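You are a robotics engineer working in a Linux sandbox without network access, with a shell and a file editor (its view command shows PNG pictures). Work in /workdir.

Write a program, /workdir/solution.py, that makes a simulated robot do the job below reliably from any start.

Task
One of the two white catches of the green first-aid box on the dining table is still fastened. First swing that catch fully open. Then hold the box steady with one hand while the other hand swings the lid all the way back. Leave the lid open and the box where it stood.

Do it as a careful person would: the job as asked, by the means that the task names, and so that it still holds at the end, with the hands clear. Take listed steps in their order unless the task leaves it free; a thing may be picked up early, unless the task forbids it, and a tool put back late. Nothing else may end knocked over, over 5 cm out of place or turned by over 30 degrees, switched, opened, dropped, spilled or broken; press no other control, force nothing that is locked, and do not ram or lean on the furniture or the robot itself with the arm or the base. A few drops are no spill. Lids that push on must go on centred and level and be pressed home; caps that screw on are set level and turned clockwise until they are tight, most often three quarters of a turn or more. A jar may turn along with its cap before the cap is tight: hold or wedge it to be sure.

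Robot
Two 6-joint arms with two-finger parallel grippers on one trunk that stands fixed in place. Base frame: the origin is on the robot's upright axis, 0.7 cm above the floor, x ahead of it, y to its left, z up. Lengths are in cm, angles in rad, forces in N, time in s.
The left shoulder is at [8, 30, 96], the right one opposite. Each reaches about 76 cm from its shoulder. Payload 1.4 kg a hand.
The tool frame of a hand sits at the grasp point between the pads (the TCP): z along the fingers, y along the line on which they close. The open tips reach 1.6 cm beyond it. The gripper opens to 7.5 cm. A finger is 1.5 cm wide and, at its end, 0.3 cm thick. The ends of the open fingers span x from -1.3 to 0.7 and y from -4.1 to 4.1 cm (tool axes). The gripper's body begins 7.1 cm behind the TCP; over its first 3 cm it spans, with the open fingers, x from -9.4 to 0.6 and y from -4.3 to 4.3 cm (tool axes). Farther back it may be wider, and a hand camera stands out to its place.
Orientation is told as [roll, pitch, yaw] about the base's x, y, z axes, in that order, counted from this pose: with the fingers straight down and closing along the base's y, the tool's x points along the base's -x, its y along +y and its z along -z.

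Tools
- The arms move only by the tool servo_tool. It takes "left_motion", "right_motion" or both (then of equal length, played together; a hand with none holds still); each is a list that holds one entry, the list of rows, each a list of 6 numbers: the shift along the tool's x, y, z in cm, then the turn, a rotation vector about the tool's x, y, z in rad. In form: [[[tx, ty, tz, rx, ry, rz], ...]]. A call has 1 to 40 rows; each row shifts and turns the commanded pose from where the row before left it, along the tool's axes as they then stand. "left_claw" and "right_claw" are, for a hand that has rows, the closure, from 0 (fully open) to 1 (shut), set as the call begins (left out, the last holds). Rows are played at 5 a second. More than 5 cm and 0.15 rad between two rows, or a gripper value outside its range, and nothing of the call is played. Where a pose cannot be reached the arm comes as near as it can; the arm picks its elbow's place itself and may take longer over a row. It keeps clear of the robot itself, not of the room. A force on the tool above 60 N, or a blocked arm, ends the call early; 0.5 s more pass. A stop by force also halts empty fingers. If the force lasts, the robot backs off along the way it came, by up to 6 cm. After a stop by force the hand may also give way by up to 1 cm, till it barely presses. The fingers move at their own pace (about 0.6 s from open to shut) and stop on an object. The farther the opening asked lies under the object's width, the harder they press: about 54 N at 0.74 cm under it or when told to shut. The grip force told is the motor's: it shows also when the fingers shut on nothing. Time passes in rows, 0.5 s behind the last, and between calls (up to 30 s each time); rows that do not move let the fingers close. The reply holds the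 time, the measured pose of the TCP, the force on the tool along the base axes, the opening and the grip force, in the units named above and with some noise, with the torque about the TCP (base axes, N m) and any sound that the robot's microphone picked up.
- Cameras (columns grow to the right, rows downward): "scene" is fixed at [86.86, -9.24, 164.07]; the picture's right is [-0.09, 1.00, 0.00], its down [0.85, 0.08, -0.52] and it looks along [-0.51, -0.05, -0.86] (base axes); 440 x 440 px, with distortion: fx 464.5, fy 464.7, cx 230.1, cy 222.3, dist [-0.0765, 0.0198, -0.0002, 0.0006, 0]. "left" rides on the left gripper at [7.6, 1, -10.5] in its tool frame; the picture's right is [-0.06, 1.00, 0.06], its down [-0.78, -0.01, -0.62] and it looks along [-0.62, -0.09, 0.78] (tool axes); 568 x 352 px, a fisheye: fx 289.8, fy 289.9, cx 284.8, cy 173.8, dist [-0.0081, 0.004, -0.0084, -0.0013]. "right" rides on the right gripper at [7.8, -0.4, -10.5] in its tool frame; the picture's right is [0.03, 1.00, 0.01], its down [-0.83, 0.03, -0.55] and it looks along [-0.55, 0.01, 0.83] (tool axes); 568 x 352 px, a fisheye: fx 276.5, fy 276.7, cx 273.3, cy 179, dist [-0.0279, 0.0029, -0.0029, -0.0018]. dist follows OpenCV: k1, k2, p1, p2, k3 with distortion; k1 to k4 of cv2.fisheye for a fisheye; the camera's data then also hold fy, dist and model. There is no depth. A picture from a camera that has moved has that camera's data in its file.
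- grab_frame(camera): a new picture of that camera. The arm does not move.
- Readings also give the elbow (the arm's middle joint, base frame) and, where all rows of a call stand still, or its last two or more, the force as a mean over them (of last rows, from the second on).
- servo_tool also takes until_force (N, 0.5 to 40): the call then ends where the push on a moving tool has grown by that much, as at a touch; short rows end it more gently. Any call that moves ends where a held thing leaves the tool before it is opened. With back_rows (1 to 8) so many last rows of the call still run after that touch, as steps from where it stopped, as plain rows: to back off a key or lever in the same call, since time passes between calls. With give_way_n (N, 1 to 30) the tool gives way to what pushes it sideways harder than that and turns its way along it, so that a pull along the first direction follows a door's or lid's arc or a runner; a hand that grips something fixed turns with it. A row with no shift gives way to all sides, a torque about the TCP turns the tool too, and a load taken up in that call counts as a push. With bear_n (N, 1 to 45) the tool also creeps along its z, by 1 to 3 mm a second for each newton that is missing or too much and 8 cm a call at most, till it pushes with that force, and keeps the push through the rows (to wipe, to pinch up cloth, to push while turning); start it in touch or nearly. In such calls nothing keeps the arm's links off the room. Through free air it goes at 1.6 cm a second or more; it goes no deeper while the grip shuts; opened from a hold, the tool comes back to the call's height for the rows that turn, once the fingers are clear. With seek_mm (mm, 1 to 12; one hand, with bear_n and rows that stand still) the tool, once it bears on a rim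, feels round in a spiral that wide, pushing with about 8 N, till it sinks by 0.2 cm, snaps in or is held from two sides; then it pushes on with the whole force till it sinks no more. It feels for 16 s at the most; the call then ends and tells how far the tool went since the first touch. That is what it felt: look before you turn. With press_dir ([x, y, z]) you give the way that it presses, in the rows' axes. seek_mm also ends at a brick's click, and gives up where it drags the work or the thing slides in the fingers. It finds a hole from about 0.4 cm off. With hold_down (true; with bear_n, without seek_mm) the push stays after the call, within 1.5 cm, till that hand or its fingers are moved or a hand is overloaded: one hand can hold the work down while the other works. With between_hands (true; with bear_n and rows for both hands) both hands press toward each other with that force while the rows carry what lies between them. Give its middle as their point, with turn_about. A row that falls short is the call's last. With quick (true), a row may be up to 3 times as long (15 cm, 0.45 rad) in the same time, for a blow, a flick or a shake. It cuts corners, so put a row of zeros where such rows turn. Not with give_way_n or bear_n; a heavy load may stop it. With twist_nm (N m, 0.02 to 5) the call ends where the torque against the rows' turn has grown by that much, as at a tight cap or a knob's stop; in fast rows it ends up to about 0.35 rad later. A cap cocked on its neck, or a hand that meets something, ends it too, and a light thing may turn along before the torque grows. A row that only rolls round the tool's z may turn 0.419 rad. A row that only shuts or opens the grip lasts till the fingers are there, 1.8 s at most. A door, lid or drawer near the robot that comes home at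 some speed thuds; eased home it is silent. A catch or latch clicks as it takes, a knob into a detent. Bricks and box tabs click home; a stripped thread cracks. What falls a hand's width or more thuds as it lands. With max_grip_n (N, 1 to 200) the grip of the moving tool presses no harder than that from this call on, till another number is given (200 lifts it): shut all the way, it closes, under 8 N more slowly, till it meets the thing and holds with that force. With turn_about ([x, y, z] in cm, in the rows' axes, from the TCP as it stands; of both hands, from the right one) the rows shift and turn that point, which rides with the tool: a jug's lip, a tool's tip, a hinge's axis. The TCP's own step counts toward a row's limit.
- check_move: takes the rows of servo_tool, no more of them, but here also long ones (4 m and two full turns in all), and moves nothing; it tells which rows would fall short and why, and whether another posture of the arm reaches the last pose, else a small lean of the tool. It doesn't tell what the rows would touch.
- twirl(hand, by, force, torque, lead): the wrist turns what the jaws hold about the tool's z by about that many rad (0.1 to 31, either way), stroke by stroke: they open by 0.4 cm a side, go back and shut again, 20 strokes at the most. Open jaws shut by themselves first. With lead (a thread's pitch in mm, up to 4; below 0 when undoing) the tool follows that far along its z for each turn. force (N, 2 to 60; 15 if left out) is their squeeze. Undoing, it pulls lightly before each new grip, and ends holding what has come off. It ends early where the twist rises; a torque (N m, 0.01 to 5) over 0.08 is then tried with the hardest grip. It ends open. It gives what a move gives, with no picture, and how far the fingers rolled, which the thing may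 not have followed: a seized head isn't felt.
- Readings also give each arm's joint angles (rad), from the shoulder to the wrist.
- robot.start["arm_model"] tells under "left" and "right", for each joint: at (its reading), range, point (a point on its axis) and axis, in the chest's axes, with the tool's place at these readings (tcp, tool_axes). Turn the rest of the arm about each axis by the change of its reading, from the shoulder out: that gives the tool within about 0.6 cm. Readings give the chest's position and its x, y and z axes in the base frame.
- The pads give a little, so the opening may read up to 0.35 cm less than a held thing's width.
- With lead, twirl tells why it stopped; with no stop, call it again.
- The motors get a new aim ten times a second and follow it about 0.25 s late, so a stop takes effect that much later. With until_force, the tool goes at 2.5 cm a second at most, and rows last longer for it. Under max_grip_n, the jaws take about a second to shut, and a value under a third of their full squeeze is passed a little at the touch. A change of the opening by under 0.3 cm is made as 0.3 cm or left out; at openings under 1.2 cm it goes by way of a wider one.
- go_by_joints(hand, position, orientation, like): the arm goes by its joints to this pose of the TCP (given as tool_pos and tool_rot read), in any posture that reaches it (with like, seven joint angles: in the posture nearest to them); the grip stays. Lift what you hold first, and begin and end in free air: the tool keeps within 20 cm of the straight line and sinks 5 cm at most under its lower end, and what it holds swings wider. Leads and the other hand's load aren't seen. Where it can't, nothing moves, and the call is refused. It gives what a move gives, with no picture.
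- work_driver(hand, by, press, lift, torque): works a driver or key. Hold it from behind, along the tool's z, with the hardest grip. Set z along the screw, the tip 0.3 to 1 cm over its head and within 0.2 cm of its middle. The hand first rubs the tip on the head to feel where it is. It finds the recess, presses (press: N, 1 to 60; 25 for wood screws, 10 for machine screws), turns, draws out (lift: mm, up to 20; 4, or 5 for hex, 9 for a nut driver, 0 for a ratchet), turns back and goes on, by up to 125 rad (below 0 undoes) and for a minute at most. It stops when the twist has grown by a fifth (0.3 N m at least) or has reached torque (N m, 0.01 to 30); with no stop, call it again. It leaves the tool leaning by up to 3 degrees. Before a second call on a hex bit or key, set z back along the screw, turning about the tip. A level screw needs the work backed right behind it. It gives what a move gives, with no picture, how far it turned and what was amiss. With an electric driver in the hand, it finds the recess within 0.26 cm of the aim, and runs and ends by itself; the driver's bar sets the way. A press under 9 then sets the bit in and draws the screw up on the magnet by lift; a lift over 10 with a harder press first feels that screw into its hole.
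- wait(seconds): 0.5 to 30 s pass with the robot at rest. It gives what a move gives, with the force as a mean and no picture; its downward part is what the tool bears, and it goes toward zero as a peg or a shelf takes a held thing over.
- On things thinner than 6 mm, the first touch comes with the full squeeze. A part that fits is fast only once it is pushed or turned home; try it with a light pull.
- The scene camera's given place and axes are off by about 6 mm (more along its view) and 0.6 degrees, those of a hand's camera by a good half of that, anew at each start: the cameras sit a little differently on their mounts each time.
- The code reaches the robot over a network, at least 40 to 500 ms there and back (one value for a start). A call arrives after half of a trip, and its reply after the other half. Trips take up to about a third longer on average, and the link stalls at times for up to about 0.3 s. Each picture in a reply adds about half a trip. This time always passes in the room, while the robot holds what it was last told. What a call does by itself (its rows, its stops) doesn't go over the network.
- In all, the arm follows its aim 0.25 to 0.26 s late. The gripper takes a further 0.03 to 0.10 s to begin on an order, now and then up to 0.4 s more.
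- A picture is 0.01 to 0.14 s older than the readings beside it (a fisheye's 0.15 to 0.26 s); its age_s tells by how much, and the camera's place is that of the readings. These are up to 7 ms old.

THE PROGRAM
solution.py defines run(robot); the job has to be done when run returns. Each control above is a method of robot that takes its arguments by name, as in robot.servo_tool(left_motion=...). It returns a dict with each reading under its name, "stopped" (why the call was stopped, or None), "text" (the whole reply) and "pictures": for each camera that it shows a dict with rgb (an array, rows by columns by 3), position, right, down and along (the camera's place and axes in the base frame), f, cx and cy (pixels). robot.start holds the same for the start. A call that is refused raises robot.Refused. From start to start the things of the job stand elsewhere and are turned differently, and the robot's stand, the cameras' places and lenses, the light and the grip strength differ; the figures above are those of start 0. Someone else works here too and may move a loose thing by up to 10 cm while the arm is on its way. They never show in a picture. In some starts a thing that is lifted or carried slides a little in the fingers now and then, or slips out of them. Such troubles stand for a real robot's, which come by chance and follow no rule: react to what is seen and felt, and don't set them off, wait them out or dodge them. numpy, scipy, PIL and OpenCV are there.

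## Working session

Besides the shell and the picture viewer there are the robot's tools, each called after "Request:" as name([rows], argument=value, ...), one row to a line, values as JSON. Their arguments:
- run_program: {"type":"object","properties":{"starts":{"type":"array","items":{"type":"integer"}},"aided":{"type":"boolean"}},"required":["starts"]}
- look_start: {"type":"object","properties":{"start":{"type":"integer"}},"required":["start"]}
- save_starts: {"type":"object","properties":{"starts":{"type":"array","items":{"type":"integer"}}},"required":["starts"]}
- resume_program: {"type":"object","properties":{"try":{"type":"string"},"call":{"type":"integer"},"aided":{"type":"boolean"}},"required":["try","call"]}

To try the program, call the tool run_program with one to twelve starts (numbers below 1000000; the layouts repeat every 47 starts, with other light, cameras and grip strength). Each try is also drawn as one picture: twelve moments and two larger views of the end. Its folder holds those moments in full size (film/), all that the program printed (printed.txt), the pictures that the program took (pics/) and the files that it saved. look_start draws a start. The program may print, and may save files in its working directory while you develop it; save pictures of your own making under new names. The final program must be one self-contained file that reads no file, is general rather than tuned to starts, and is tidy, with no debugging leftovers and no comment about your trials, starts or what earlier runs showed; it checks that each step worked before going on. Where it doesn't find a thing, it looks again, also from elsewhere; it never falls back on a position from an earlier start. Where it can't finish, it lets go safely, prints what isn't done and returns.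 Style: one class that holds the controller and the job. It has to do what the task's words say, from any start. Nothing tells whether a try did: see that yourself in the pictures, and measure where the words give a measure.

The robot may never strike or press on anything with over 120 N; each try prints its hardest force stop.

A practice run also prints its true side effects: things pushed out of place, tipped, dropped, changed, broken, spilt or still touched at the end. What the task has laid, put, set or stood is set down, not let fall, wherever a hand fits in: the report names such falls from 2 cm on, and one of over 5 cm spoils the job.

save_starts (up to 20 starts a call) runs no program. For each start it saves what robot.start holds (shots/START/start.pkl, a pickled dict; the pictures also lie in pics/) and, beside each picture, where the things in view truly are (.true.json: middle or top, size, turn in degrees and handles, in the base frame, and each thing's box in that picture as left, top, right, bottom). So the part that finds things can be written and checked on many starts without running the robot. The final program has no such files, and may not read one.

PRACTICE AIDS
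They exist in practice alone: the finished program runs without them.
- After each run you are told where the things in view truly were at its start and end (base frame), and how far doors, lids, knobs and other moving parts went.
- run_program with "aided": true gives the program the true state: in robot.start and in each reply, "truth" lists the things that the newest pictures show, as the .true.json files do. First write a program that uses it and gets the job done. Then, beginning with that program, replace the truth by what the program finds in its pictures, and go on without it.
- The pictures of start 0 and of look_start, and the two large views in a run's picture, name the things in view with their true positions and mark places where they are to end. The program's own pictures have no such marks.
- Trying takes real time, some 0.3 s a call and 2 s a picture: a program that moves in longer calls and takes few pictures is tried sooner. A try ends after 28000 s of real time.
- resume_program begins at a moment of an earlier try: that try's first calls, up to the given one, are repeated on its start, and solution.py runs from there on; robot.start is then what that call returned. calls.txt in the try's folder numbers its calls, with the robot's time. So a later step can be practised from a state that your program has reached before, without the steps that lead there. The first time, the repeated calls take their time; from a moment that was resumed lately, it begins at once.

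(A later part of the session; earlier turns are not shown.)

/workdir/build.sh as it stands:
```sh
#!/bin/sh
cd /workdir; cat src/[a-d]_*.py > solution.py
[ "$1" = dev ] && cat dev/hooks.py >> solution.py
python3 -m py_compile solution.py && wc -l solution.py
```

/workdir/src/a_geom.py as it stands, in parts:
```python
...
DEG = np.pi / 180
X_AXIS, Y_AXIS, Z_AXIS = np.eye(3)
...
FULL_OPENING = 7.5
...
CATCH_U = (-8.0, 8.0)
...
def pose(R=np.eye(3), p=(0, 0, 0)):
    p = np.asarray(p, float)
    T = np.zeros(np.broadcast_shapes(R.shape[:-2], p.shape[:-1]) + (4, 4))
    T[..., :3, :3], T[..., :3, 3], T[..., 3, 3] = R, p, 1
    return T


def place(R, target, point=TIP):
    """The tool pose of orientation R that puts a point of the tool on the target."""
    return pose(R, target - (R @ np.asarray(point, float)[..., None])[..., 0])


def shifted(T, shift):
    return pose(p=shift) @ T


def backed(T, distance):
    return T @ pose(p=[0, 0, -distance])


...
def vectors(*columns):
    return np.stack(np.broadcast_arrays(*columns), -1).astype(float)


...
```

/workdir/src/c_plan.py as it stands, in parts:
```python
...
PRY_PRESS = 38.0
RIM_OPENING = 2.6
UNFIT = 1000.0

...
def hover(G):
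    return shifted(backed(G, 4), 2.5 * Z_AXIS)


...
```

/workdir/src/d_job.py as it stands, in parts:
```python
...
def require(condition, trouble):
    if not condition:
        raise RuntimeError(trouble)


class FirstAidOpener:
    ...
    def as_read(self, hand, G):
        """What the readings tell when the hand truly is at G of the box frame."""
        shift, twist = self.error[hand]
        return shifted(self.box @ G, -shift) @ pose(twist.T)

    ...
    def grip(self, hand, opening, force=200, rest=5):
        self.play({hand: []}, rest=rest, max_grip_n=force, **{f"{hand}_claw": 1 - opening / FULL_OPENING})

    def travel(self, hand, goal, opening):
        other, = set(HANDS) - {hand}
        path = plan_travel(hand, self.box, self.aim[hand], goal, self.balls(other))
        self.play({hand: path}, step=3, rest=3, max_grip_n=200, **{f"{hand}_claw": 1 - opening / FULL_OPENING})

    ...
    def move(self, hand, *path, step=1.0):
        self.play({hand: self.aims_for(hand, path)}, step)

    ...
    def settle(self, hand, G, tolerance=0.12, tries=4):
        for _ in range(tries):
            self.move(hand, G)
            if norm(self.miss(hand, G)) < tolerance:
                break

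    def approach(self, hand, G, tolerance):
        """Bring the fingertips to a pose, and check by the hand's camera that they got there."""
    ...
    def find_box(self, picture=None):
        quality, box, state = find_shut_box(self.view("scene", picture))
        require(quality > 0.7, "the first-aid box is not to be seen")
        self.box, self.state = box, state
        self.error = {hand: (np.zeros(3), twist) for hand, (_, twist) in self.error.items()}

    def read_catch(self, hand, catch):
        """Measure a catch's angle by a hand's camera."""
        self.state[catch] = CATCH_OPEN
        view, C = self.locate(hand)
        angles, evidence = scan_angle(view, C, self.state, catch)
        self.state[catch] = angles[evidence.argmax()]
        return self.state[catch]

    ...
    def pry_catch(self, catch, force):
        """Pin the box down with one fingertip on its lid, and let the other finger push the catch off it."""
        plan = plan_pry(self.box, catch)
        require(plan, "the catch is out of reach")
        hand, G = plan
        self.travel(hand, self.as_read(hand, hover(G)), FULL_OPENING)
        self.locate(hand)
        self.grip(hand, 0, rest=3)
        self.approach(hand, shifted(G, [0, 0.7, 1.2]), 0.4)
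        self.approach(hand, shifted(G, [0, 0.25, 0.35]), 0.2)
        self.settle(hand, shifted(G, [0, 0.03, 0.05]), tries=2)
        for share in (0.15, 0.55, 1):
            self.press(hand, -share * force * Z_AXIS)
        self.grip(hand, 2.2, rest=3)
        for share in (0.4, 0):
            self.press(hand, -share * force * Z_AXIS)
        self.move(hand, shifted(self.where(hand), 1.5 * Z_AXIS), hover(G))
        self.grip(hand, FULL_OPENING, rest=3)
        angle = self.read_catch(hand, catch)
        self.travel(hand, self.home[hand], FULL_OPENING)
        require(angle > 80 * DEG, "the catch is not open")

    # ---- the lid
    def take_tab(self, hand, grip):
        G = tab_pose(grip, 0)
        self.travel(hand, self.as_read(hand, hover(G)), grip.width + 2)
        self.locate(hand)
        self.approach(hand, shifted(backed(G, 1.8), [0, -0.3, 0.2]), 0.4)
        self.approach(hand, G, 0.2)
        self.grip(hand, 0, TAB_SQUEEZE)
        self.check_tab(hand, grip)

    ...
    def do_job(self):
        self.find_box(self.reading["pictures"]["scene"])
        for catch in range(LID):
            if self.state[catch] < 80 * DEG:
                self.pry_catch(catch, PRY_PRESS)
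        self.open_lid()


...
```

View /workdir/runs/016_start0/film.png

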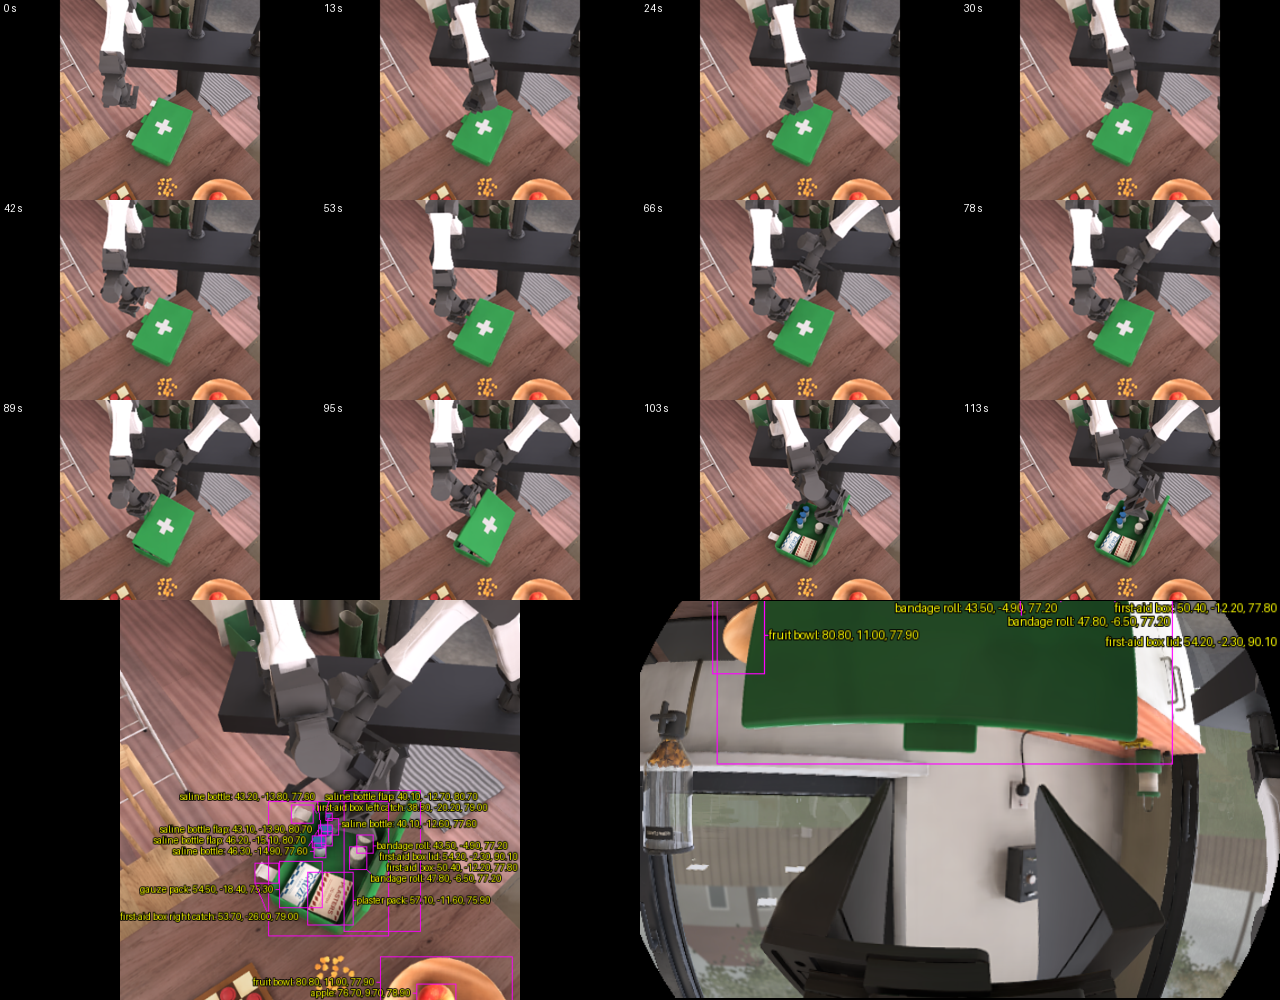

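```bash
cd /workdir && grep -o "heard.*" runs/016_start*/log.txt; python3 - <<'E'
import re
p='src/d_job.py';s=open(p).read()
s=s.replace('''        angle = self.read_catch(hand, catch)
        self.travel(hand, self.home[hand], FULL_OPENING)
        require(angle > 80 * DEG, "the catch is not open")
''','''        require(self.read_catch(hand, catch) > 8 * DEG, "the catch is still fastened")
        self.lower_catch(hand, G, catch)
        self.travel(hand, self.home[hand], FULL_OPENING)

    def lower_catch(self, hand, G, catch):
        """Lead the shut fingertips down between the lid and the loose catch, which swings to its stop."""
        arc = place(G[:3, :3], vectors(CATCH_U[catch], *np.transpose(CATCH_STROKE)))
        self.grip(hand, 0, rest=3)
        self.approach(hand, shifted(arc[0], 0.6 * Z_AXIS), 0.3)
        self.settle(hand, arc[0], 0.2)
        self.move(hand, *arc[1:-1], step=0.5)
        self.settle(hand, arc[-1], 0.25, tries=2)
        self.move(hand, shifted(arc[-1], [0, 0.4, 4]), hover(G))
        self.grip(hand, FULL_OPENING, rest=3)
        require(self.read_catch(hand, catch) > 83 * DEG, "the catch is not fully open")
''')
s=s.replace("self.approach(hand, shifted(backed(G, 1.8), [0, -0.3, 0.2]), 0.4)","self.approach(hand, shifted(G, [0, -1.3, 0.3]), 0.4)")
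s=s.replace("self.travel(hand, self.as_read(hand, hover(G)), grip.width + 2)","self.travel(hand, self.as_read(hand, shifted(hover(G), -Y_AXIS)), grip.width + 2.4)")
s=s.replace('''                self.pry_catch(catch, PRY_PRESS)
''','''                self.pry_catch(catch, PRY_PRESS)
        self.find_box()
''')
open(p,'w').write(s)
p='src/c_plan.py';s=open(p).read()
s=s.replace("RIM_OPENING = 2.6\n","CATCH_STROKE = [(-8.7, 8.75), (-9.5, 8.5), (-10.3, 7.6), (-11.1, 6.6), (-11.5, 5.6), (-11.6, 4.6)]  # v, z of the tips\nRIM_OPENING = 2.6\n")
open(p,'w').write(s)
E
./build.sh dev
```

```text
runs/016_start0/log.txt:heard: click
1000 solution.py
```

Request:
run_program(starts=[39,8,18,15,9,28], aided=true)

```text
start 39: the program ran to its end; ended at 144 s after 81 calls; force stops 0; side effects: none; picture: runs/017_start39/film.png
truly, at the start (base frame, cm): first-aid box left catch middle [39.8, -5.5, 82.2], turned to 0.0 degrees (shut 0.0, open 90.0); first-aid box middle [43.9, 5.8, 78.2], turned 22.0 degrees; first-aid box lid middle [43.9, 5.7, 82.4], turned to -0.0 degrees (shut 0.0, open 100.0); plaster pack middle [48.3, 10.8, 76.4], turned 25.0 degrees; bandage roll middle [38.1, 8.2, 77.6]; bandage roll middle [33.9, 6.5, 77.6]; apple middle [65.8, 23.0, 79.3], turned 147.0 degrees; apple middle [70.0, 29.4, 79.3], turned 87.0 degrees; fruit bowl middle [69.7, 25.1, 78.3], turned 87.0 degrees; first-aid box right catch middle [55.7, -2.0, 79.4], turned to 90.0 degrees (shut 0.0, open 90.0); lemon middle [73.4, 22.7, 78.9], turned -153.0 degrees; draughts piece middle [79.7, -17.7, 76.4], turned 133.0 degrees
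truly, at the end (base frame, cm): first-aid box left catch middle [41.0, -7.9, 79.4], turned to 90.0 degrees (shut 0.0, open 90.0); first-aid box middle [43.9, 5.9, 78.2], turned 23.0 degrees; first-aid box lid middle [39.9, 15.8, 90.5], turned to 99.3 degrees (shut 0.0, open 100.0); saline bottle flap middle [36.7, -1.5, 80.7], turned to -0.0 degrees (shut 0.0, open 130.0); saline bottle middle [36.7, -1.4, 77.8], turned 22.0 degrees; saline bottle flap middle [39.8, -0.3, 80.7], turned to -0.0 degrees (shut 0.0, open 130.0); saline bottle middle [39.7, -0.1, 77.8], turned 22.0 degrees; saline bottle flap middle [42.8, 1.0, 80.7], turned to -0.0 degrees (shut 0.0, open 130.0); bandage roll middle [33.9, 6.5, 77.6]; saline bottle middle [42.8, 1.1, 77.8], turned 22.0 degrees; bandage roll middle [38.1, 8.3, 77.6]; gauze pack middle [51.1, 4.3, 75.7], turned 21.0 degrees; first-aid box right catch middle [55.8, -1.8, 79.4], turned to 90.0 degrees (shut 0.0, open 90.0); plaster pack middle [48.3, 11.0, 76.4], turned 26.0 degrees; apple middle [65.8, 23.0, 79.3], turned 147.0 degrees; apple middle [70.0, 29.4, 79.3], turned 87.0 degrees
truly, parts that move: first-aid box left catch turns from 0 (shut) to 90 (open) degrees: 0 at the start, 0 to 90 on the way, 90 at the end; first-aid box lid turns from 0 (shut) to 100 (open) degrees: -0 at the start, -0 to 99.3 on the way, 99.3 at the end; first-aid box right catch turns from 0 (shut) to 90 (open) degrees: 90 at the start, 90 to 90 on the way, 90 at the end; saline bottle flap turns from 0 (shut) to 130 (open) degrees: -0 at the start, -0 to -0 on the way, -0 at the end; saline bottle flap turns from 0 (shut) to 130 (open) degrees: -0 at the start, -0 to -0 on the way, -0 at the end; saline bottle flap turns from 0 (shut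) to 130 (open) degrees: -0 at the start, -0 to -0 on the way, -0 at the end; saline bottle flap turns from 0 (shut) to 130 (open) degrees: -0 at the start, -0 to -0 on the way, -0 at the end; saline bottle flap turns from 0 (shut) to 130 (open) degrees: -0 at the start, -0 to -0 on the way, -0 at the end
find_box 0 ang [0.0, 90.0, -0.0] box [-0.  0.  0.] 0 0 w 7.5 7.5
   20 heard: click
lower_catch 39 ang [90.0, 90.0, -0.0] box [-0.  0.  0.] 0 0 w 7.5 7.5
pry_catch 40 ang [90.0, 90.0, -0.0] box [-0.  0.  0.] 0 0 w 7.5 7.5
find_box 41 ang [90.0, 90.0, -0.0] box [-0.  0.  0.] 0 0 w 7.5 7.5
take_tab 53 ang [90.0, 90.0, -0.0] box [-0.  0.  0.] 0 0 w 3.98 7.5
brace_box 62 ang [90.0, 90.0, 0.0] box [-0.  0.  0.] 0 0 w 3.98 0.0
pinch_wall 70 ang [90.0, 90.0, 12.8] box [0.1 0.1 0. ] 0 0 w 3.98 1.62
open_lid 81 ang [90.0, 90.0, 99.3] box [0.  0.1 0. ] 1 0 w 6.48 2.56
END ang [90.0, 90.0, 99.3] box [0.  0.1 0. ] 1 0 maxd 0.1

start 8: the program ran to its end; ended at 27 s after 16 calls; force stops 0; side effects: first aid lid is still touched; picture: runs/017_start8/film.png
truly, at the start (base frame, cm): first-aid box left catch middle [62.7, -4.1, 82.5], turned to 0.0 degrees (shut 0.0, open 90.0); first-aid box middle [54.7, 4.8, 78.5], turned 84.0 degrees; first-aid box lid middle [54.7, 4.8, 82.7], turned to -0.0 degrees (shut 0.0, open 100.0); apple middle [71.7, 25.6, 79.6], turned 174.0 degrees; first-aid box right catch middle [67.1, 11.6, 79.7], turned to 90.0 degrees (shut 0.0, open 90.0); apple middle [72.6, 33.2, 79.6], turned 114.0 degrees; fruit bowl middle [74.3, 29.1, 78.6], turned 114.0 degrees; lemon middle [78.7, 28.7, 79.2], turned -126.0 degrees; draughts piece middle [78.2, -17.7, 76.7], turned 161.0 degrees; draughts piece middle [80.9, -22.2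, 76.7], turned 161.0 degrees
truly, at the end (base frame, cm): first-aid box left catch middle [62.8, -4.0, 82.5], turned to 0.1 degrees (shut 0.0, open 90.0); first-aid box middle [54.7, 4.8, 78.5], turned 84.0 degrees; first-aid box lid middle [54.8, 4.8, 82.7], turned to -0.0 degrees (shut 0.0, open 100.0); first-aid box right catch middle [67.1, 11.6, 79.7], turned to 90.0 degrees (shut 0.0, open 90.0); draughts piece middle [82.0, -3.4, 76.7], turned 161.0 degrees; draughts piece middle [78.2, -17.7, 76.7], turned 161.0 degrees; draughts piece middle [83.8, 3.7, 76.7], turned 161.0 degrees; draughts piece middle [82.7, -15.0, 76.7], turned 161.0 degrees; draughts piece middle [86.5, -0.8, 76.7], turned 161.0 degrees; draughts piece middle [80.9, -22.2, 76.7], turned 161.0 degrees; draughts piece middle [89.1, -5.3, 76.7], turned 161.0 degrees; draughts piece middle [85.4, -19.5, 76.7], turned 161.0 degrees; draughts piece middle [90.9, 1.8, 76.7], turned 161.0 degrees; apple middle [71.7, 25.6, 79.6], turned 174.0 degrees; draughts piece middle [89.8, -16.9, 76.7], turned 161.0 degrees; draughts piece middle [93.6, -2.7, 76.7], turned 161.0 degrees
truly, parts that move: first-aid box left catch turns from 0 (shut) to 90 (open) degrees: 0 at the start, 0 to 0.1 on the way, 0.1 at the end; first-aid box lid turns from 0 (shut) to 100 (open) degrees: -0 at the start, -0 to -0 on the way, -0 at the end; first-aid box right catch turns from 0 (shut) to 90 (open) degrees: 90 at the start, 90 to 90 on the way, 90 at the end
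find_box 0 ang [0.0, 90.0, -0.0] box [-0.  0.  0.] 0 0 w 7.51 7.51
   16 stops so far: 1 stopped in row 13 (right hand): the arm was blocked (hand on something outside); the commanded pose is now the measured one
EXC RuntimeError('the arm was stopped (stopped in row 13 (right hand): the arm was blocked (hand on something outside); the commanded pose is now the measured one)')
END ang [0.1, 90.0, -0.0] box [-0.  0.  0.] 0 0 maxd 0.0

start 18: the program ran to its end; ended at 23 s after 18 calls; force stops 0; side effects: first aid lid is still touched; picture: runs/017_start18/film.png
truly, at the start (base frame, cm): first-aid box left catch middle [67.5, 1.8, 82.3], turned to 0.0 degrees (shut 0.0, open 90.0); first-aid box middle [57.9, -5.3, 78.4], turned 168.0 degrees; first-aid box lid middle [57.9, -5.2, 82.6], turned to -0.0 degrees (shut 0.0, open 100.0); first-aid box right catch middle [52.4, 7.8, 79.5], turned to 90.0 degrees (shut 0.0, open 90.0); plaster pack middle [51.4, -7.0, 76.5], turned 171.0 degrees; right charger bay spring contact middle [50.9, 62.9, 84.1], slid to -0.0 (shut 0.0, open 0.3); battery charger middle [50.6, 66.5, 83.4], turned -50.0 degrees; rechargeable battery middle [39.8, 73.3, 83.0], turned -50.0 degrees
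truly, at the end (base frame, cm): first-aid box left catch middle [67.6, 1.8, 82.3], turned to 0.0 degrees (shut 0.0, open 90.0); first-aid box middle [58.0, -5.2, 78.4], turned 168.0 degrees; first-aid box lid middle [58.0, -5.2, 82.6], turned to -0.0 degrees (shut 0.0, open 100.0); apple middle [79.6, 6.8, 79.4], turned 147.0 degrees; first-aid box right catch middle [52.5, 7.8, 79.5], turned to 90.0 degrees (shut 0.0, open 90.0); plaster pack middle [51.5, -7.0, 76.5], turned 171.0 degrees; fruit bowl middle [83.5, 8.9, 78.5], turned 87.0 degrees; lemon middle [87.2, 6.5, 79.0], turned -153.0 degrees; apple middle [83.8, 13.2, 79.4], turned 87.0 degrees; draughts piece middle [86.3, -26.8, 76.5], turned 118.0 degrees; right charger bay spring contact middle [50.9, 62.9, 84.1], slid to -0.0 (shut 0.0, open 0.3); draughts piece middle [85.2, -31.9, 76.5], turned 118.0 degrees; draughts piece middle [91.4, -27.9, 76.5], turned 118.0 degrees; draughts piece middle [98.8, -18.9, 76.5], turned 118.0 degrees; battery charger middle [50.6, 66.5, 83.4], turned -50.0 degrees; corn flake dispenser knob middle [106.1, -1.8, 91.4], turned to -0.0 degrees (shut 0.0, open 360.0)
truly, parts that move: first-aid box left catch turns from 0 (shut) to 90 (open) degrees: 0 at the start, 0 to 0 on the way, 0 at the end; first-aid box lid turns from 0 (shut) to 100 (open) degrees: -0 at the start, -0 to -0 on the way, -0 at the end; first-aid box right catch turns from 0 (shut) to 90 (open) degrees: 90 at the start, 90 to 90 on the way, 90 at the end; right charger bay spring contact slides from 0 (shut) to 3 (open) mm: -0 at the start, -0 to -0 on the way, -0 at the end; corn flake dispenser knob turns from 0 (shut) to 360 (open) degrees: -0 at the start, -0 to -0 on the way, -0 at the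 end
find_box 0 ang [0.0, 90.0, -0.0] box [ 0. -0.  0.] 0 0 w 7.49 7.49
EXC RuntimeError('the right hand does not get to its place')
END ang [0.0, 90.0, -0.0] box [-0.1 -0.1  0. ] 0 0 maxd 0.1

start 15: the program ran to its end; ended at 85 s after 59 calls; force stops 0; side effects: first aid lid is still touched; picture: runs/017_start15/film.png
truly, at the start (base frame, cm): first-aid box left catch middle [56.8, 17.0, 83.2], turned to 0.0 degrees (shut 0.0, open 90.0); first-aid box middle [47.0, 10.0, 79.2], turned 167.0 degrees; first-aid box lid middle [47.0, 10.1, 83.4], turned to -0.0 degrees (shut 0.0, open 100.0); first-aid box right catch middle [41.8, 23.2, 80.4], turned to 90.0 degrees (shut 0.0, open 90.0); gauze pack middle [42.1, 15.6, 76.7], turned 165.0 degrees; plaster pack middle [40.5, 8.4, 77.4], turned 170.0 degrees; apple middle [74.8, 25.2, 80.3], turned 142.0 degrees; fruit bowl middle [78.9, 26.9, 79.3], turned 82.0 degrees; apple middle [79.5, 31.2, 80.3], turned 82.0 degrees; lemon middle [82.4, 24.2, 79.9], turned -158.0 degrees
truly, at the end (base frame, cm): first-aid box left catch middle [57.5, 19.4, 80.4], turned to 90.0 degrees (shut 0.0, open 90.0); first-aid box middle [47.1, 9.8, 79.2], turned 167.0 degrees; first-aid box lid middle [47.1, 9.7, 84.5], turned to 6.9 degrees (shut 0.0, open 100.0); first-aid box right catch middle [41.9, 22.9, 80.4], turned to 90.0 degrees (shut 0.0, open 90.0); gauze pack middle [42.2, 15.3, 76.7], turned 165.0 degrees; plaster pack middle [40.6, 8.2, 77.4], turned 170.0 degrees; saline bottle middle [50.8, 13.1, 79.0], turned 167.0 degrees; saline bottle middle [57.3, 11.6, 79.0], turned 167.0 degrees; bandage roll middle [50.5, 4.5, 78.6]; apple middle [74.8, 25.2, 80.3], turned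 142.0 degrees; fruit bowl middle [78.9, 26.9, 79.3], turned 82.0 degrees; apple middle [79.5, 31.2, 80.3], turned 82.0 degrees
truly, parts that move: first-aid box left catch turns from 0 (shut) to 90 (open) degrees: 0 at the start, 0 to 90 on the way, 90 at the end; first-aid box lid turns from 0 (shut) to 100 (open) degrees: -0 at the start, -0 to 6.9 on the way, 6.9 at the end; first-aid box right catch turns from 0 (shut) to 90 (open) degrees: 90 at the start, 90 to 90 on the way, 90 at the end
find_box 0 ang [0.0, 90.0, -0.0] box [ 0. -0.  0.] 0 0 w 7.51 7.51
   29 heard: click
lower_catch 34 ang [90.0, 90.0, -0.0] box [-0.1 -0.1  0. ] 0 0 w 7.51 7.51
pry_catch 35 ang [90.0, 90.0, -0.0] box [-0.1 -0.1  0. ] 0 0 w 7.51 7.51
find_box 36 ang [90.0, 90.0, -0.0] box [-0.1 -0.1  0. ] 0 0 w 7.51 7.51
take_tab 47 ang [90.0, 90.0, 0.2] box [-0.1  0.2  0. ] 0 0 w 1.51 7.51
   48 right hand out of reach, approached as far as the arm can: row 24 (row 24: the arm would meet the other arm; short by 0.9 cm and 0.017 rad)
brace_box 58 ang [90.0, 90.0, 0.8] box [-0.1  0.2  0. ] 0 0 w 1.49 0.0
   59 stopped in row 3 (left hand): the held thing left the tool; the commanded pose is now the measured one
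EXC RuntimeError('the arm was stopped (stopped in row 3 (left hand): the held thing left the tool; the commanded pose is now the measured one)')
END ang [90.0, 90.0, 6.9] box [-0.1  0.2  0. ] 0 0 maxd 0.2

start 9: the program ran to its end; ended at 95 s after 61 calls; force stops 0; side effects: none; picture: runs/017_start9/film.png
truly, at the start (base frame, cm): first-aid box left catch middle [57.6, -24.1, 82.2], turned to 0.0 degrees (shut 0.0, open 90.0); first-aid box middle [56.8, -12.2, 78.2], turned 46.0 degrees; first-aid box lid middle [56.9, -12.2, 82.5], turned to -0.0 degrees (shut 0.0, open 100.0); bandage roll middle [47.4, -15.6, 77.7]; bandage roll middle [50.6, -12.3, 77.7]; apple middle [70.5, 23.7, 79.3], turned -170.0 degrees; gauze pack middle [64.1, -10.9, 75.8], turned 44.0 degrees; first-aid box right catch middle [70.7, -14.6, 79.4], turned to 90.0 degrees (shut 0.0, open 90.0); right charger bay spring contact middle [43.0, 66.2, 84.0], slid to -0.0 (shut 0.0, open 0.3); fruit bowl middle [74.8, 24.5, 78.3], turned -170.0 degrees; lemon middle [76.3, 28.6, 78.9], turned -50.0 degrees; apple middle [77.6, 21.1, 79.3], turned -110.0 degrees; battery charger middle [42.5, 69.8, 83.2], turned -48.0 degrees; draughts piece middle [80.2, -24.1, 76.4], turned 132.0 degrees; draughts piece middle [80.1, -18.9, 76.4], turned 132.0 degrees
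truly, at the end (base frame, cm): first-aid box left catch middle [61.1, -25.7, 79.4], turned to 90.0 degrees (shut 0.0, open 90.0); first-aid box middle [57.9, -12.0, 78.2], turned 47.0 degrees; first-aid box lid middle [50.0, -4.7, 90.5], turned to 99.7 degrees (shut 0.0, open 100.0); bandage roll middle [48.6, -15.7, 77.7]; bandage roll middle [51.7, -12.3, 77.7]; saline bottle flap middle [54.5, -21.8, 80.4], turned to -0.0 degrees (shut 0.0, open 130.0); saline bottle middle [54.4, -21.7, 77.7], turned 47.0 degrees; saline bottle flap middle [56.8, -19.4, 80.4], turned to -0.0 degrees (shut 0.0, open 130.0); saline bottle middle [56.7, -19.3, 77.7], turned 47.0 degrees; saline bottle flap middle [59.0, -16.9, 80.4], turned to -0.0 degrees (shut 0.0, open 130.0); saline bottle middle [58.9, -16.8, 77.7], turned 47.0 degrees; plaster pack middle [59.8, -5.5, 76.5], turned 50.0 degrees; gauze pack middle [65.2, -10.5, 75.8], turned 45.0 degrees; first-aid box right catch middle [71.9, -14.0, 79.4], turned to 90.0 degrees (shut 0.0, open 90.0); draughts piece middle [80.1, -18.9, 76.4], turned 132.0 degrees
truly, parts that move: first-aid box left catch turns from 0 (shut) to 90 (open) degrees: 0 at the start, 0 to 90 on the way, 90 at the end; first-aid box lid turns from 0 (shut) to 100 (open) degrees: -0 at the start, -0 to 99.7 on the way, 99.7 at the end; first-aid box right catch turns from 0 (shut) to 90 (open) degrees: 90 at the start, 90 to 90 on the way, 90 at the end; right charger bay spring contact slides from 0 (shut) to 3 (open) mm: -0 at the start, -0 to -0 on the way, -0 at the end; saline bottle flap turns from 0 (shut) to 130 (open) degrees: -0 at the start, -0 to -0 on the way, -0 at the end; saline bottle flap turns from 0 (shut) to 130 (open) degrees: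 -0 at the start, -0 to -0 on the way, -0 at the end; saline bottle flap turns from 0 (shut) to 130 (open) degrees: -0 at the start, -0 to -0 on the way, -0 at the end; saline bottle flap turns from 0 (shut) to 130 (open) degrees: -0 at the start, -0 to -0 on the way, -0 at the end
find_box 0 ang [0.0, 90.0, -0.0] box [-0.  0.  0.] 0 0 w 7.49 7.49
   27 heard: click
lower_catch 32 ang [90.0, 90.0, -0.0] box [-0.  0.  0.] 0 0 w 7.49 7.49
pry_catch 33 ang [90.0, 90.0, -0.0] box [-0.  0.  0.] 0 0 w 7.49 7.49
find_box 34 ang [90.0, 90.0, -0.0] box [-0.  0.  0.] 0 0 w 7.49 7.49
take_tab 43 ang [90.0, 90.0, 0.0] box [0.2 0.1 0. ] 0 0 w 7.49 1.48
brace_box 52 ang [90.0, 90.0, 0.4] box [0.2 0.1 0. ] 0 0 w 0.0 1.01
open_lid 61 ang [90.0, 90.0, 99.7] box [ 0.9 -0.6  0. ] 1 0 w 2.61 3.08
END ang [90.0, 90.0, 99.7] box [ 0.9 -0.6  0. ] 1 0 maxd 1.1

start 28: the program ran to its end; ended at 72 s after 48 calls; force stops 0; side effects: the hand isn't clear of first aid lid; picture: runs/017_start28/film.png
truly, at the start (base frame, cm): first-aid box left catch middle [57.6, -16.2, 82.3], turned to 0.0 degrees (shut 0.0, open 90.0); first-aid box middle [57.4, -4.2, 78.3], turned 43.0 degrees; first-aid box lid middle [57.4, -4.2, 82.6], turned to -0.0 degrees (shut 0.0, open 100.0); bandage roll middle [47.8, -7.2, 77.8]; bandage roll middle [51.1, -4.1, 77.8]; right charger bay spring contact middle [46.7, 65.2, 84.1], slid to -0.0 (shut 0.0, open 0.3); plaster pack middle [59.7, 2.1, 76.6], turned 46.0 degrees; battery charger middle [46.3, 68.9, 83.3], turned -49.0 degrees; first-aid box right catch middle [71.2, -7.2, 79.5], turned to 90.0 degrees (shut 0.0, open 90.0); apple middle [76.6, 12.5, 79.4], turned 149.0 degrees; apple middle [80.6, 19.0, 79.4], turned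 89.0 degrees; draughts piece middle [81.2, -26.1, 76.5], turned 131.0 degrees; draughts piece middle [81.2, -20.9, 76.5], turned 131.0 degrees
truly, at the end (base frame, cm): first-aid box left catch middle [61.4, -16.6, 79.5], turned to 90.0 degrees (shut 0.0, open 90.0); first-aid box middle [58.1, -2.8, 78.3], turned 48.0 degrees; first-aid box lid middle [58.1, -2.9, 82.6], turned to -0.0 degrees (shut 0.0, open 100.0); first-aid box right catch middle [72.1, -4.7, 79.5], turned to 90.0 degrees (shut 0.0, open 90.0); bandage roll middle [51.8, -3.2, 77.8]; bandage roll middle [48.7, -6.6, 77.8]; plaster pack middle [59.9, 3.4, 76.6], turned 50.0 degrees; draughts piece middle [81.2, -20.9, 76.5], turned 131.0 degrees; draughts piece middle [81.2, -26.1, 76.5], turned 131.0 degrees; draughts piece middle [86.4, -20.9, 76.5], turned 131.0 degrees; apple middle [76.6, 12.5, 79.4], turned 149.0 degrees; draughts piece middle [86.4, -26.1, 76.5], turned 131.0 degrees; draughts piece middle [91.7, -10.5, 76.5], turned 131.0 degrees; draughts piece middle [86.4, -31.3, 76.5], turned 131.0 degrees; lemon middle [84.3, 12.4, 79.0], turned -151.0 degrees; fruit bowl middle [80.5, 14.6, 78.4], turned 89.0 degrees
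truly, parts that move: first-aid box left catch turns from 0 (shut) to 90 (open) degrees: 0 at the start, 0 to 90 on the way, 90 at the end; first-aid box lid turns from 0 (shut) to 100 (open) degrees: -0 at the start, -0 to -0 on the way, -0 at the end; right charger bay spring contact slides from 0 (shut) to 3 (open) mm: -0 at the start, -0 to -0 on the way, -0 at the end; first-aid box right catch turns from 0 (shut) to 90 (open) degrees: 90 at the start, 90 to 90 on the way, 90 at the end
find_box 0 ang [0.0, 90.0, -0.0] box [0. 0. 0.] 0 0 w 7.5 7.5
   28 heard: click
lower_catch 33 ang [90.0, 90.0, -0.0] box [ 0.1 -0.1  0. ] 1 0 w 7.5 7.5
pry_catch 34 ang [90.0, 90.0, -0.0] box [ 0.1 -0.1  0. ] 1 0 w 7.5 7.5
find_box 35 ang [90.0, 90.0, -0.0] box [ 0.1 -0.1  0. ] 1 0 w 7.5 7.5
   48 stopped in row 1 (right hand): the held thing left the tool; the commanded pose is now the measured one
EXC RuntimeError('the arm was stopped (stopped in row 1 (right hand): the held thing left the tool; the commanded pose is now the measured one)')
END ang [90.0, 90.0, -0.0] box [1.5 0.5 0. ] 5 0 maxd 1.6
```

```bash
cd /workdir && cat > dev/L <<'E'
#!/bin/bash
# usage: L run from to   (call numbers)
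awk -v a=${2:-0} -v b=${3:-999} '/^Traceback/{exit} {if ($1 ~ /^[0-9]+$/) n=$1; if ((n>=a && n<=b) || $1=="PLAN") print}' /workdir/runs/$1/log.txt | sed -E 's/ +/ /g; s/\[ /[/g; s/ \]/]/g; s/ang \[90.0, 90.0, /lid[/; s/, 90.0, -?0.0\]/]/; s/; the commanded pose.*//; s/\[90. 90. 0.\]//; s/\[0. 90. 0.\]//; s/box \[-?0. -?0. -?0.\] 0 0//'
E
chmod +x dev/L; dev/L 017_start8; echo; dev/L 017_start18; echo; dev/L 017_start15 35; echo; dev/L 017_start28 34
```

```text
find_box
pry_catch 0 38.0
PLAN pry right z [0.6 -0.25 -0.76] y [0.1 -0.92 0.37] x [0.79 0.3 0.53]
 1 7.3 r [-10.35 -6.54 14.44] dq [2 8 -1 -11 -7 9] F [-10 -2 0] w 7.51 7.51 ang [0.0] 
 LOC 1 r 0.91 234 tip [-11.62 -6.71 14.74] jump [-1.27 -0.17 0.3] err [0. -1.3 0.3] [0.9 0.4 5.8] 
 3 9.1 r [-11.6 -6.75 14.78] dq [2 8 -2 -9 -7 5] F [-4 -2 1] w 7.51 0.0 ang [0.0] 
 4 11.2 r [-7.65 -6.96 10.21] dq [4 15 -9 -1 5 -7] F [-9 -2 1] w 7.51 0.0 ang [0.0] 
 5 12.2 r [-7.62 -6.94 9.86] dq [5 9 -3 0 11 -3] F [-6 -2 0] w 7.51 0.0 ang [0.0] 
 LOC 2 r 0.91 166 tip [-7.62 -7.05 9.86] jump [-0.01 -0.11 -0.] err [0.2 -1.3 0.3] [1. 0.2 5.6] 
 7 13.3 r [-7.74 -7.23 9.01] dq [1 12 -4 -9 3 4] F [-6 -1 1] w 7.51 0.0 ang [0.0] 
 8 14.2 r [-7.65 -7.48 9.2] dq [0 16 -8 -1 -5 4] F [-5 -1 1] w 7.51 0.0 ang [0.0] 
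 9 15.2 r [-7.7 -7.41 8.98] dq [1 12 -2 -3 -4 4] F [-6 -2 1] w 7.51 0.0 ang [0.0] 
 10 16.1 r [-7.59 -7.37 8.99] dq [0 3 5 -5 -2 3] F [-5 -1 1] w 7.51 0.0 ang [0.0] 
 LOC 3 r 0.91 152 tip [-7.53 -7.32 8.96] jump [0.06 0.05 -0.03] err [0.1 -1.2 0.3] [1.1 0.1 5.5] 
 12 17.2 r [-7.52 -7.54 9.15] dq [-2 10 1 -10 -4 1] F [-2 -1 1] w 7.51 0.0 ang [0.0] 
 13 18.2 r [-7.62 -7.66 9.04] dq [-3 16 -3 -3 -5 -1] F [-3 0 2] w 7.51 0.0 ang [0.0] 
 14 19.8 r [-7.65 -7.58 8.73] dq [-1 35 31 60 55 -7] F [4 0 6] w 7.51 0.0 ang [0.0] 
 15 22.9 r [-7.87 -7.17 7.81] dq [-1 145 85 238 212 -34] F [2 1 20] w 7.51 0.0 ang [0.1] 
 16 26.6 r [-7.03 -7.38 8.77] dq [0 0 0 0 0 0] F [-15 -3 6] w 7.51 0.0 ang [0.1]  stops so far: 1 stopped in row 13 (right hand): the arm was blocked (hand on something outside)
!! pry_catch the arm was stopped (stopped in row 13 (right hand): the arm was blocked (hand on something outside)

find_box
pry_catch 0 38.0
PLAN pry right z [-0.68 -0.3 -0.67] y [0.1 -0.94 0.33] x [0.73 -0.16 -0.67]
 1 6.8 r [-5.61 -6.17 14.47] dq [4 10 -1 -12 9 5] F [-4 -3 0] w 7.49 7.49 ang [0.0] 
 LOC 1 r 0.94 155 tip [-4.47 -6.62 14.02] jump [1.14 -0.45 -0.46] err [-1.1 0.6 -0.5] [-1.6 -2.9 -1.8] 
 3 8.6 r [-4.5 -6.63 14.05] dq [5 10 0 -12 8 3] F [-5 -3 0] w 7.49 0.0 ang [0.0] 
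 4 10.5 r [-7.73 -6.71 9.8] dq [-3 67 -110 62 0 3] F [0 1 0] w 7.49 0.0 ang [0.0] 
 5 11.9 r [-8.22 -6.91 9.63] dq [-5 61 -56 101 -4 1] F [4 2 2] w 7.49 0.0 ang [0.0] 
 6 12.9 r [-8. -6.51 9.37] dq [-3 64 -63 85 -4 -1] F [-4 -1 4] w 7.49 0.0 ang [0.0] 
 7 13.9 r [-7.92 -6.28 8.89] dq [2 34 -12 51 -2 -2] F [-1 0 3] w 7.49 0.0 ang [0.0] 
 LOC 2 r 0.91 120 tip [-8.8 -6.87 8.96] jump [-0.89 -0.58 0.07] err [-0.1 1. -0.4] [-1.7 -3. -1.9] 
 9 15.7 r [-8.37 -7.08 9.64] dq [1 -5 -6 14 0 -1] F [9 4 1] w 7.49 0.0 ang [0.0] 
 10 16.7 r [-8.19 -6.83 9.61] dq [0 -5 -18 16 3 0] F [0 0 -1] w 7.49 0.0 ang [0.0] 
 11 17.7 r [-8.36 -7.04 10.41] dq [-1 -1 -16 14 3 0] F [1 0 -1] w 7.49 0.0 ang [0.0] 
 12 18.7 r [-8.35 -6.96 10.21] dq [-1 6 -23 17 2 -2] F [4 2 0] w 7.49 0.0 ang [0.0] 
 LOC 3 r 0.93 129 tip [-7.96 -6.53 9.6] jump [0.39 0.43 -0.61] err [-0.6 0.7 -1.1] [-1.5 -2.7 -2.] 
 14 19.9 r [-7.79 -6.65 9.42] dq [-1 46 -80 40 2 0] F [-4 -1 1] w 7.49 0.0 ang [0.0] 
 15 21.3 r [-8.01 -6.81 9.05] dq [-3 69 -78 80 2 -1] F [-3 -1 3] w 7.49 0.0 ang [0.0] box [-0.1 -0.1 0.] 0 0
 16 22.3 r [-8.15 -6.72 9.02] dq [-3 61 -66 77 1 -1] F [-4 -3 4] w 7.49 0.0 ang [0.0] box [-0.1 -0.1 0.] 0 0
 17 23.3 r [-8.17 -6.76 9.06] dq [-3 35 -10 48 0 -2] F [2 1 3] w 7.49 0.0 ang [0.0] box [-0.1 -0.1 0.] 0 0
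 LOC 4 r 0.90 122 tip [-8.53 -6.8 8.95] jump [-0.36 -0.04 -0.1] err [-0.2 0.7 -1.2] [-1.6 -2.6 -1.9] 
!! pry_catch the right hand does not get to its place

PLAN pry left z [-0.44 -0.16 -0.88] y [-0.1 -0.97 0.22] x [0.89 -0.19 -0.41]
 35 52.5 l [11.48 -17.77 11.1] dq [-4 -15 9 3 -5 -2] F [4 0 -1] w 7.51 7.51 lid[-0.0] box [-0.1 -0.1 0.] 0 0
find_box
open_lid
PLAN lid left w 0.6 z [-0.31 0.85 -0.42] x [0.94 0.34 0.] spin [21.76 12.56 19.68] tip [1. -8.98 7.51] hold [12. -2. 5.85] z [-0.7 -0.17 -0.7] crack 19
take_tab left
 37 58.2 l [2.44 -13.39 11.91] dq [0 1 9 -23 -11 7] F [-5 -3 1] w 2.95 7.51 lid[-0.0] box [-0.1 -0.1 0.] 0 0
 LOC 9 l 0.94 190 tip [2.73 -13.57 11.54] jump [0.29 -0.18 -0.37] err [-0.2 0.2 -0.4] [-0.8 -0.5 7.] 
 39 60.4 l [0.88 -10.59 7.9] dq [5 3 12 -20 -10 19] F [1 0 1] w 2.95 7.51 lid[-0.0] box [-0.1 -0.1 0.] 0 0
 40 61.3 l [0.9 -10.22 7.91] dq [3 5 12 -13 -7 12] F [-1 0 1] w 2.95 7.51 lid[-0.0] box [-0.1 -0.1 0.] 0 0
 LOC 10 l 0.93 161 tip [0.95 -10.43 8.06] jump [0.05 -0.21 0.14] err [-0.2 0.5 -0.2] [-0.8 -0.6 6.7] 
 42 62.7 l [1.26 -9.23 6.79] dq [12 -13 2 -2 -7 5] F [3 3 -2] w 2.95 7.51 lid[-0.0] box [-0.1 0.2 0.] 0 0
 43 63.7 l [1.06 -8.49 7.31] dq [1 -20 2 -1 -4 5] F [-1 -1 -2] w 2.95 7.51 lid[-0.0] box [-0.1 0.2 0.] 0 0
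 44 64.7 l [0.97 -8.87 7.65] dq [-2 -18 3 -2 1 5] F [6 2 -3] w 2.95 7.51 lid[-0.0] box [-0.1 0.2 0.] 0 0
 45 65.7 l [0.98 -9.06 7.65] dq [0 -17 7 -10 3 5] F [2 1 -1] w 2.95 7.51 lid[-0.0] box [-0.1 0.2 0.] 0 0
 LOC 11 l 0.92 155 tip [0.95 -9.03 7.64] jump [-0.03 0.03 -0.01] err [-0.2 0.4 -0.2] [-0.7 -0. 6.6] 
 47 68.4 l [1.05 -8.98 7.68] dq [0 -15 5 -13 5 9] F [-1 0 0] w 1.51 7.51 lid[0.2] box [-0.1 0.2 0.] 0 0
brace_box right
 48 73.8 r [14.86 -0.79 11.53] dq [19 15 -2 -18 19 -8] F [-1 -8 0] w 1.49 7.51 lid[0.7] box [-0.1 0.2 0.] 0 0 right hand out of reach, approached as far as the arm can: row 24 (row 24: the arm would meet the other arm; short by 0.9 cm and 0.017 rad)
 LOC 12 r 0.78 145 tip [15.08 -1.66 11.72] jump [0.22 -0.87 0.19] err [-0. 0.9 0.2] [1.4 0.7 0.] 
 50 75.6 r [15.01 -1.9 11.8] dq [19 16 -3 -4 15 -3] F [1 2 0] w 1.49 0.0 lid[0.8] box [-0.1 0.2 0.] 0 0
 51 77.8 r [13.08 -1.58 6.26] dq [11 33 -14 -7 1 -11] F [0 0 2] w 1.49 0.0 lid[0.8] box [-0.1 0.2 0.] 0 0
 52 78.8 r [13.36 -1.55 5.23] dq [18 26 -21 -10 6 -14] F [-1 -7 0] w 1.49 0.0 lid[0.8] box [-0.1 0.2 0.] 0 0
 53 80.0 r [13.5 -1.97 5.48] dq [20 13 -25 -2 11 -7] F [-1 -4 0] w 1.49 0.0 lid[0.8] box [-0.1 0.2 0.] 0 0
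 54 81.0 r [13.66 -2.06 5.59] dq [19 4 -26 4 16 3] F [1 3 -2] w 1.49 0.0 lid[0.8] box [-0.1 0.2 0.] 0 0
 LOC 13 r 0.92 110 tip [13.56 -2.05 5.5] jump [-0.1 0.01 -0.09] err [0.1 0.9 0.1] [1.5 1.2 0.1] 
 56 82.4 r [12.4 -1.51 5.61] dq [7 2 -17 -3 10 -10] F [-1 6 -1] w 1.49 0.0 lid[0.8] box [-0.1 0.2 0.] 0 0
 57 83.4 r [12.44 -1.61 5.75] dq [12 3 -21 -13 11 -16] F [-2 -2 -1] w 1.49 0.0 lid[0.8] box [-0.1 0.2 0.] 0 0
 LOC 14 r 0.92 112 tip [12.75 -1.62 5.79] jump [0.31 -0.01 0.04] err [-0.2 1. 0.1] [1.5 0.9 -0.1] 
carry_lid left 0 0.390668299436286
 59 85.2 l [0.97 -9.13 9.61] dq [0 0 0 0 0 0] F [0 0 -1] w 0.86 0.0 lid[6.9] box [-0.1 0.2 0.] 0 0 stopped in row 3 (left hand): the held thing left the tool
!! carry_lid the arm was stopped (stopped in row 3 (left hand): the held thing left the tool
!! open_lid the arm was stopped (stopped in row 3 (left hand): the held thing left the tool

PLAN pry right z [0.34 -0.26 -0.9] y [0. 0.96 -0.28] x [-0.94 -0.09 -0.33]
 34 53.9 r [-30.9 -6.95 11.74] dq [0 -19 12 1 -3 10] F [5 0 1] w 7.5 7.5 lid[-0.0] box [0.1 -0.1 0.] 1 0
find_box
open_lid
PLAN lid right w 0.6 z [0.7 0.12 -0.71] x [-0.17 0.98 -0.] spin [5.16 -14.17 19.89] tip [-0.9 -9.25 7.38] hold [-12. 0. 5.85] z [0.61 -0.5 -0.61] crack 34
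take_tab right
 36 59.3 r [-3.96 -10.93 12.94] dq [3 7 1 -13 -7 8] F [-6 0 0] w 7.5 3.06 lid[-0.0] box [0.1 -0.1 0.] 1 0
 LOC 8 r 0.93 184 tip [-4.33 -10.81 13.26] jump [-0.37 0.13 0.32] err [-0.4 -0.2 0.3] [-0.7 -1.2 -2.5] 
 38 61.9 r [-0.76 -10.7 7.96] dq [5 9 0 -4 4 6] F [-12 -1 1] w 7.5 3.06 lid[-0.0] box [0.1 -0.1 0.] 1 0
 39 62.9 r [-0.8 -10.66 7.84] dq [6 6 8 0 8 1] F [-5 0 0] w 7.5 3.06 lid[-0.0] box [0.1 -0.1 0.] 1 0
 LOC 9 r 0.91 160 tip [-0.77 -10.75 7.8] jump [0.03 -0.09 -0.05] err [-0.3 -0.2 0.3] [-0.6 -1.3 -2.5] 
 41 64.5 r [-0.87 -9.85 7.08] dq [12 -14 26 0 1 3] F [8 -1 0] w 7.5 3.06 lid[-0.0] box [0.1 0. 0.] 1 0
 42 65.6 r [-0.93 -9.27 7.07] dq [11 -15 17 11 -6 4] F [8 0 0] w 7.5 3.06 lid[-0.0] box [0.2 0.1 0.] 1 0
 43 66.6 r [-0.93 -9.11 7.34] dq [8 -14 9 4 -9 1] F [13 0 -2] w 7.5 3.06 lid[-0.0] box [0.1 0.1 0.] 1 0
 44 67.7 r [-0.85 -9.13 7.66] dq [4 -15 24 -18 -7 0] F [-3 0 -1] w 7.5 3.06 lid[-0.0] box [0.1 0.1 0.] 1 0
 LOC 10 r 0.90 162 tip [-0.91 -9.32 7.58] jump [-0.06 -0.2 -0.08] err [-0.2 -0.4 0.2] [-0.6 -1.4 -2.3] 
 46 69.0 r [-0.82 -9.22 7.38] dq [4 -16 22 -9 1 0] F [8 0 0] w 7.5 3.06 lid[-0.0] box [0.1 0.1 0.] 1 0
 LOC 11 r 0.90 153 tip [-0.78 -9.24 7.37] jump [0.03 -0.02 -0.] err [-0.2 -0.4 0.2] [-0.6 -1.4 -2.3] 
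 48 72.2 r [-0.68 -9.18 7.95] dq [0 0 0 0 0 0] F [0 0 1] w 7.5 0.0 lid[-0.0] box [1.5 0.5 0.] 5 0 stopped in row 1 (right hand): the held thing left the tool
!! take_tab the arm was stopped (stopped in row 1 (right hand): the held thing left the tool
!! open_lid the arm was stopped (stopped in row 1 (right hand): the held thing left the tool
```

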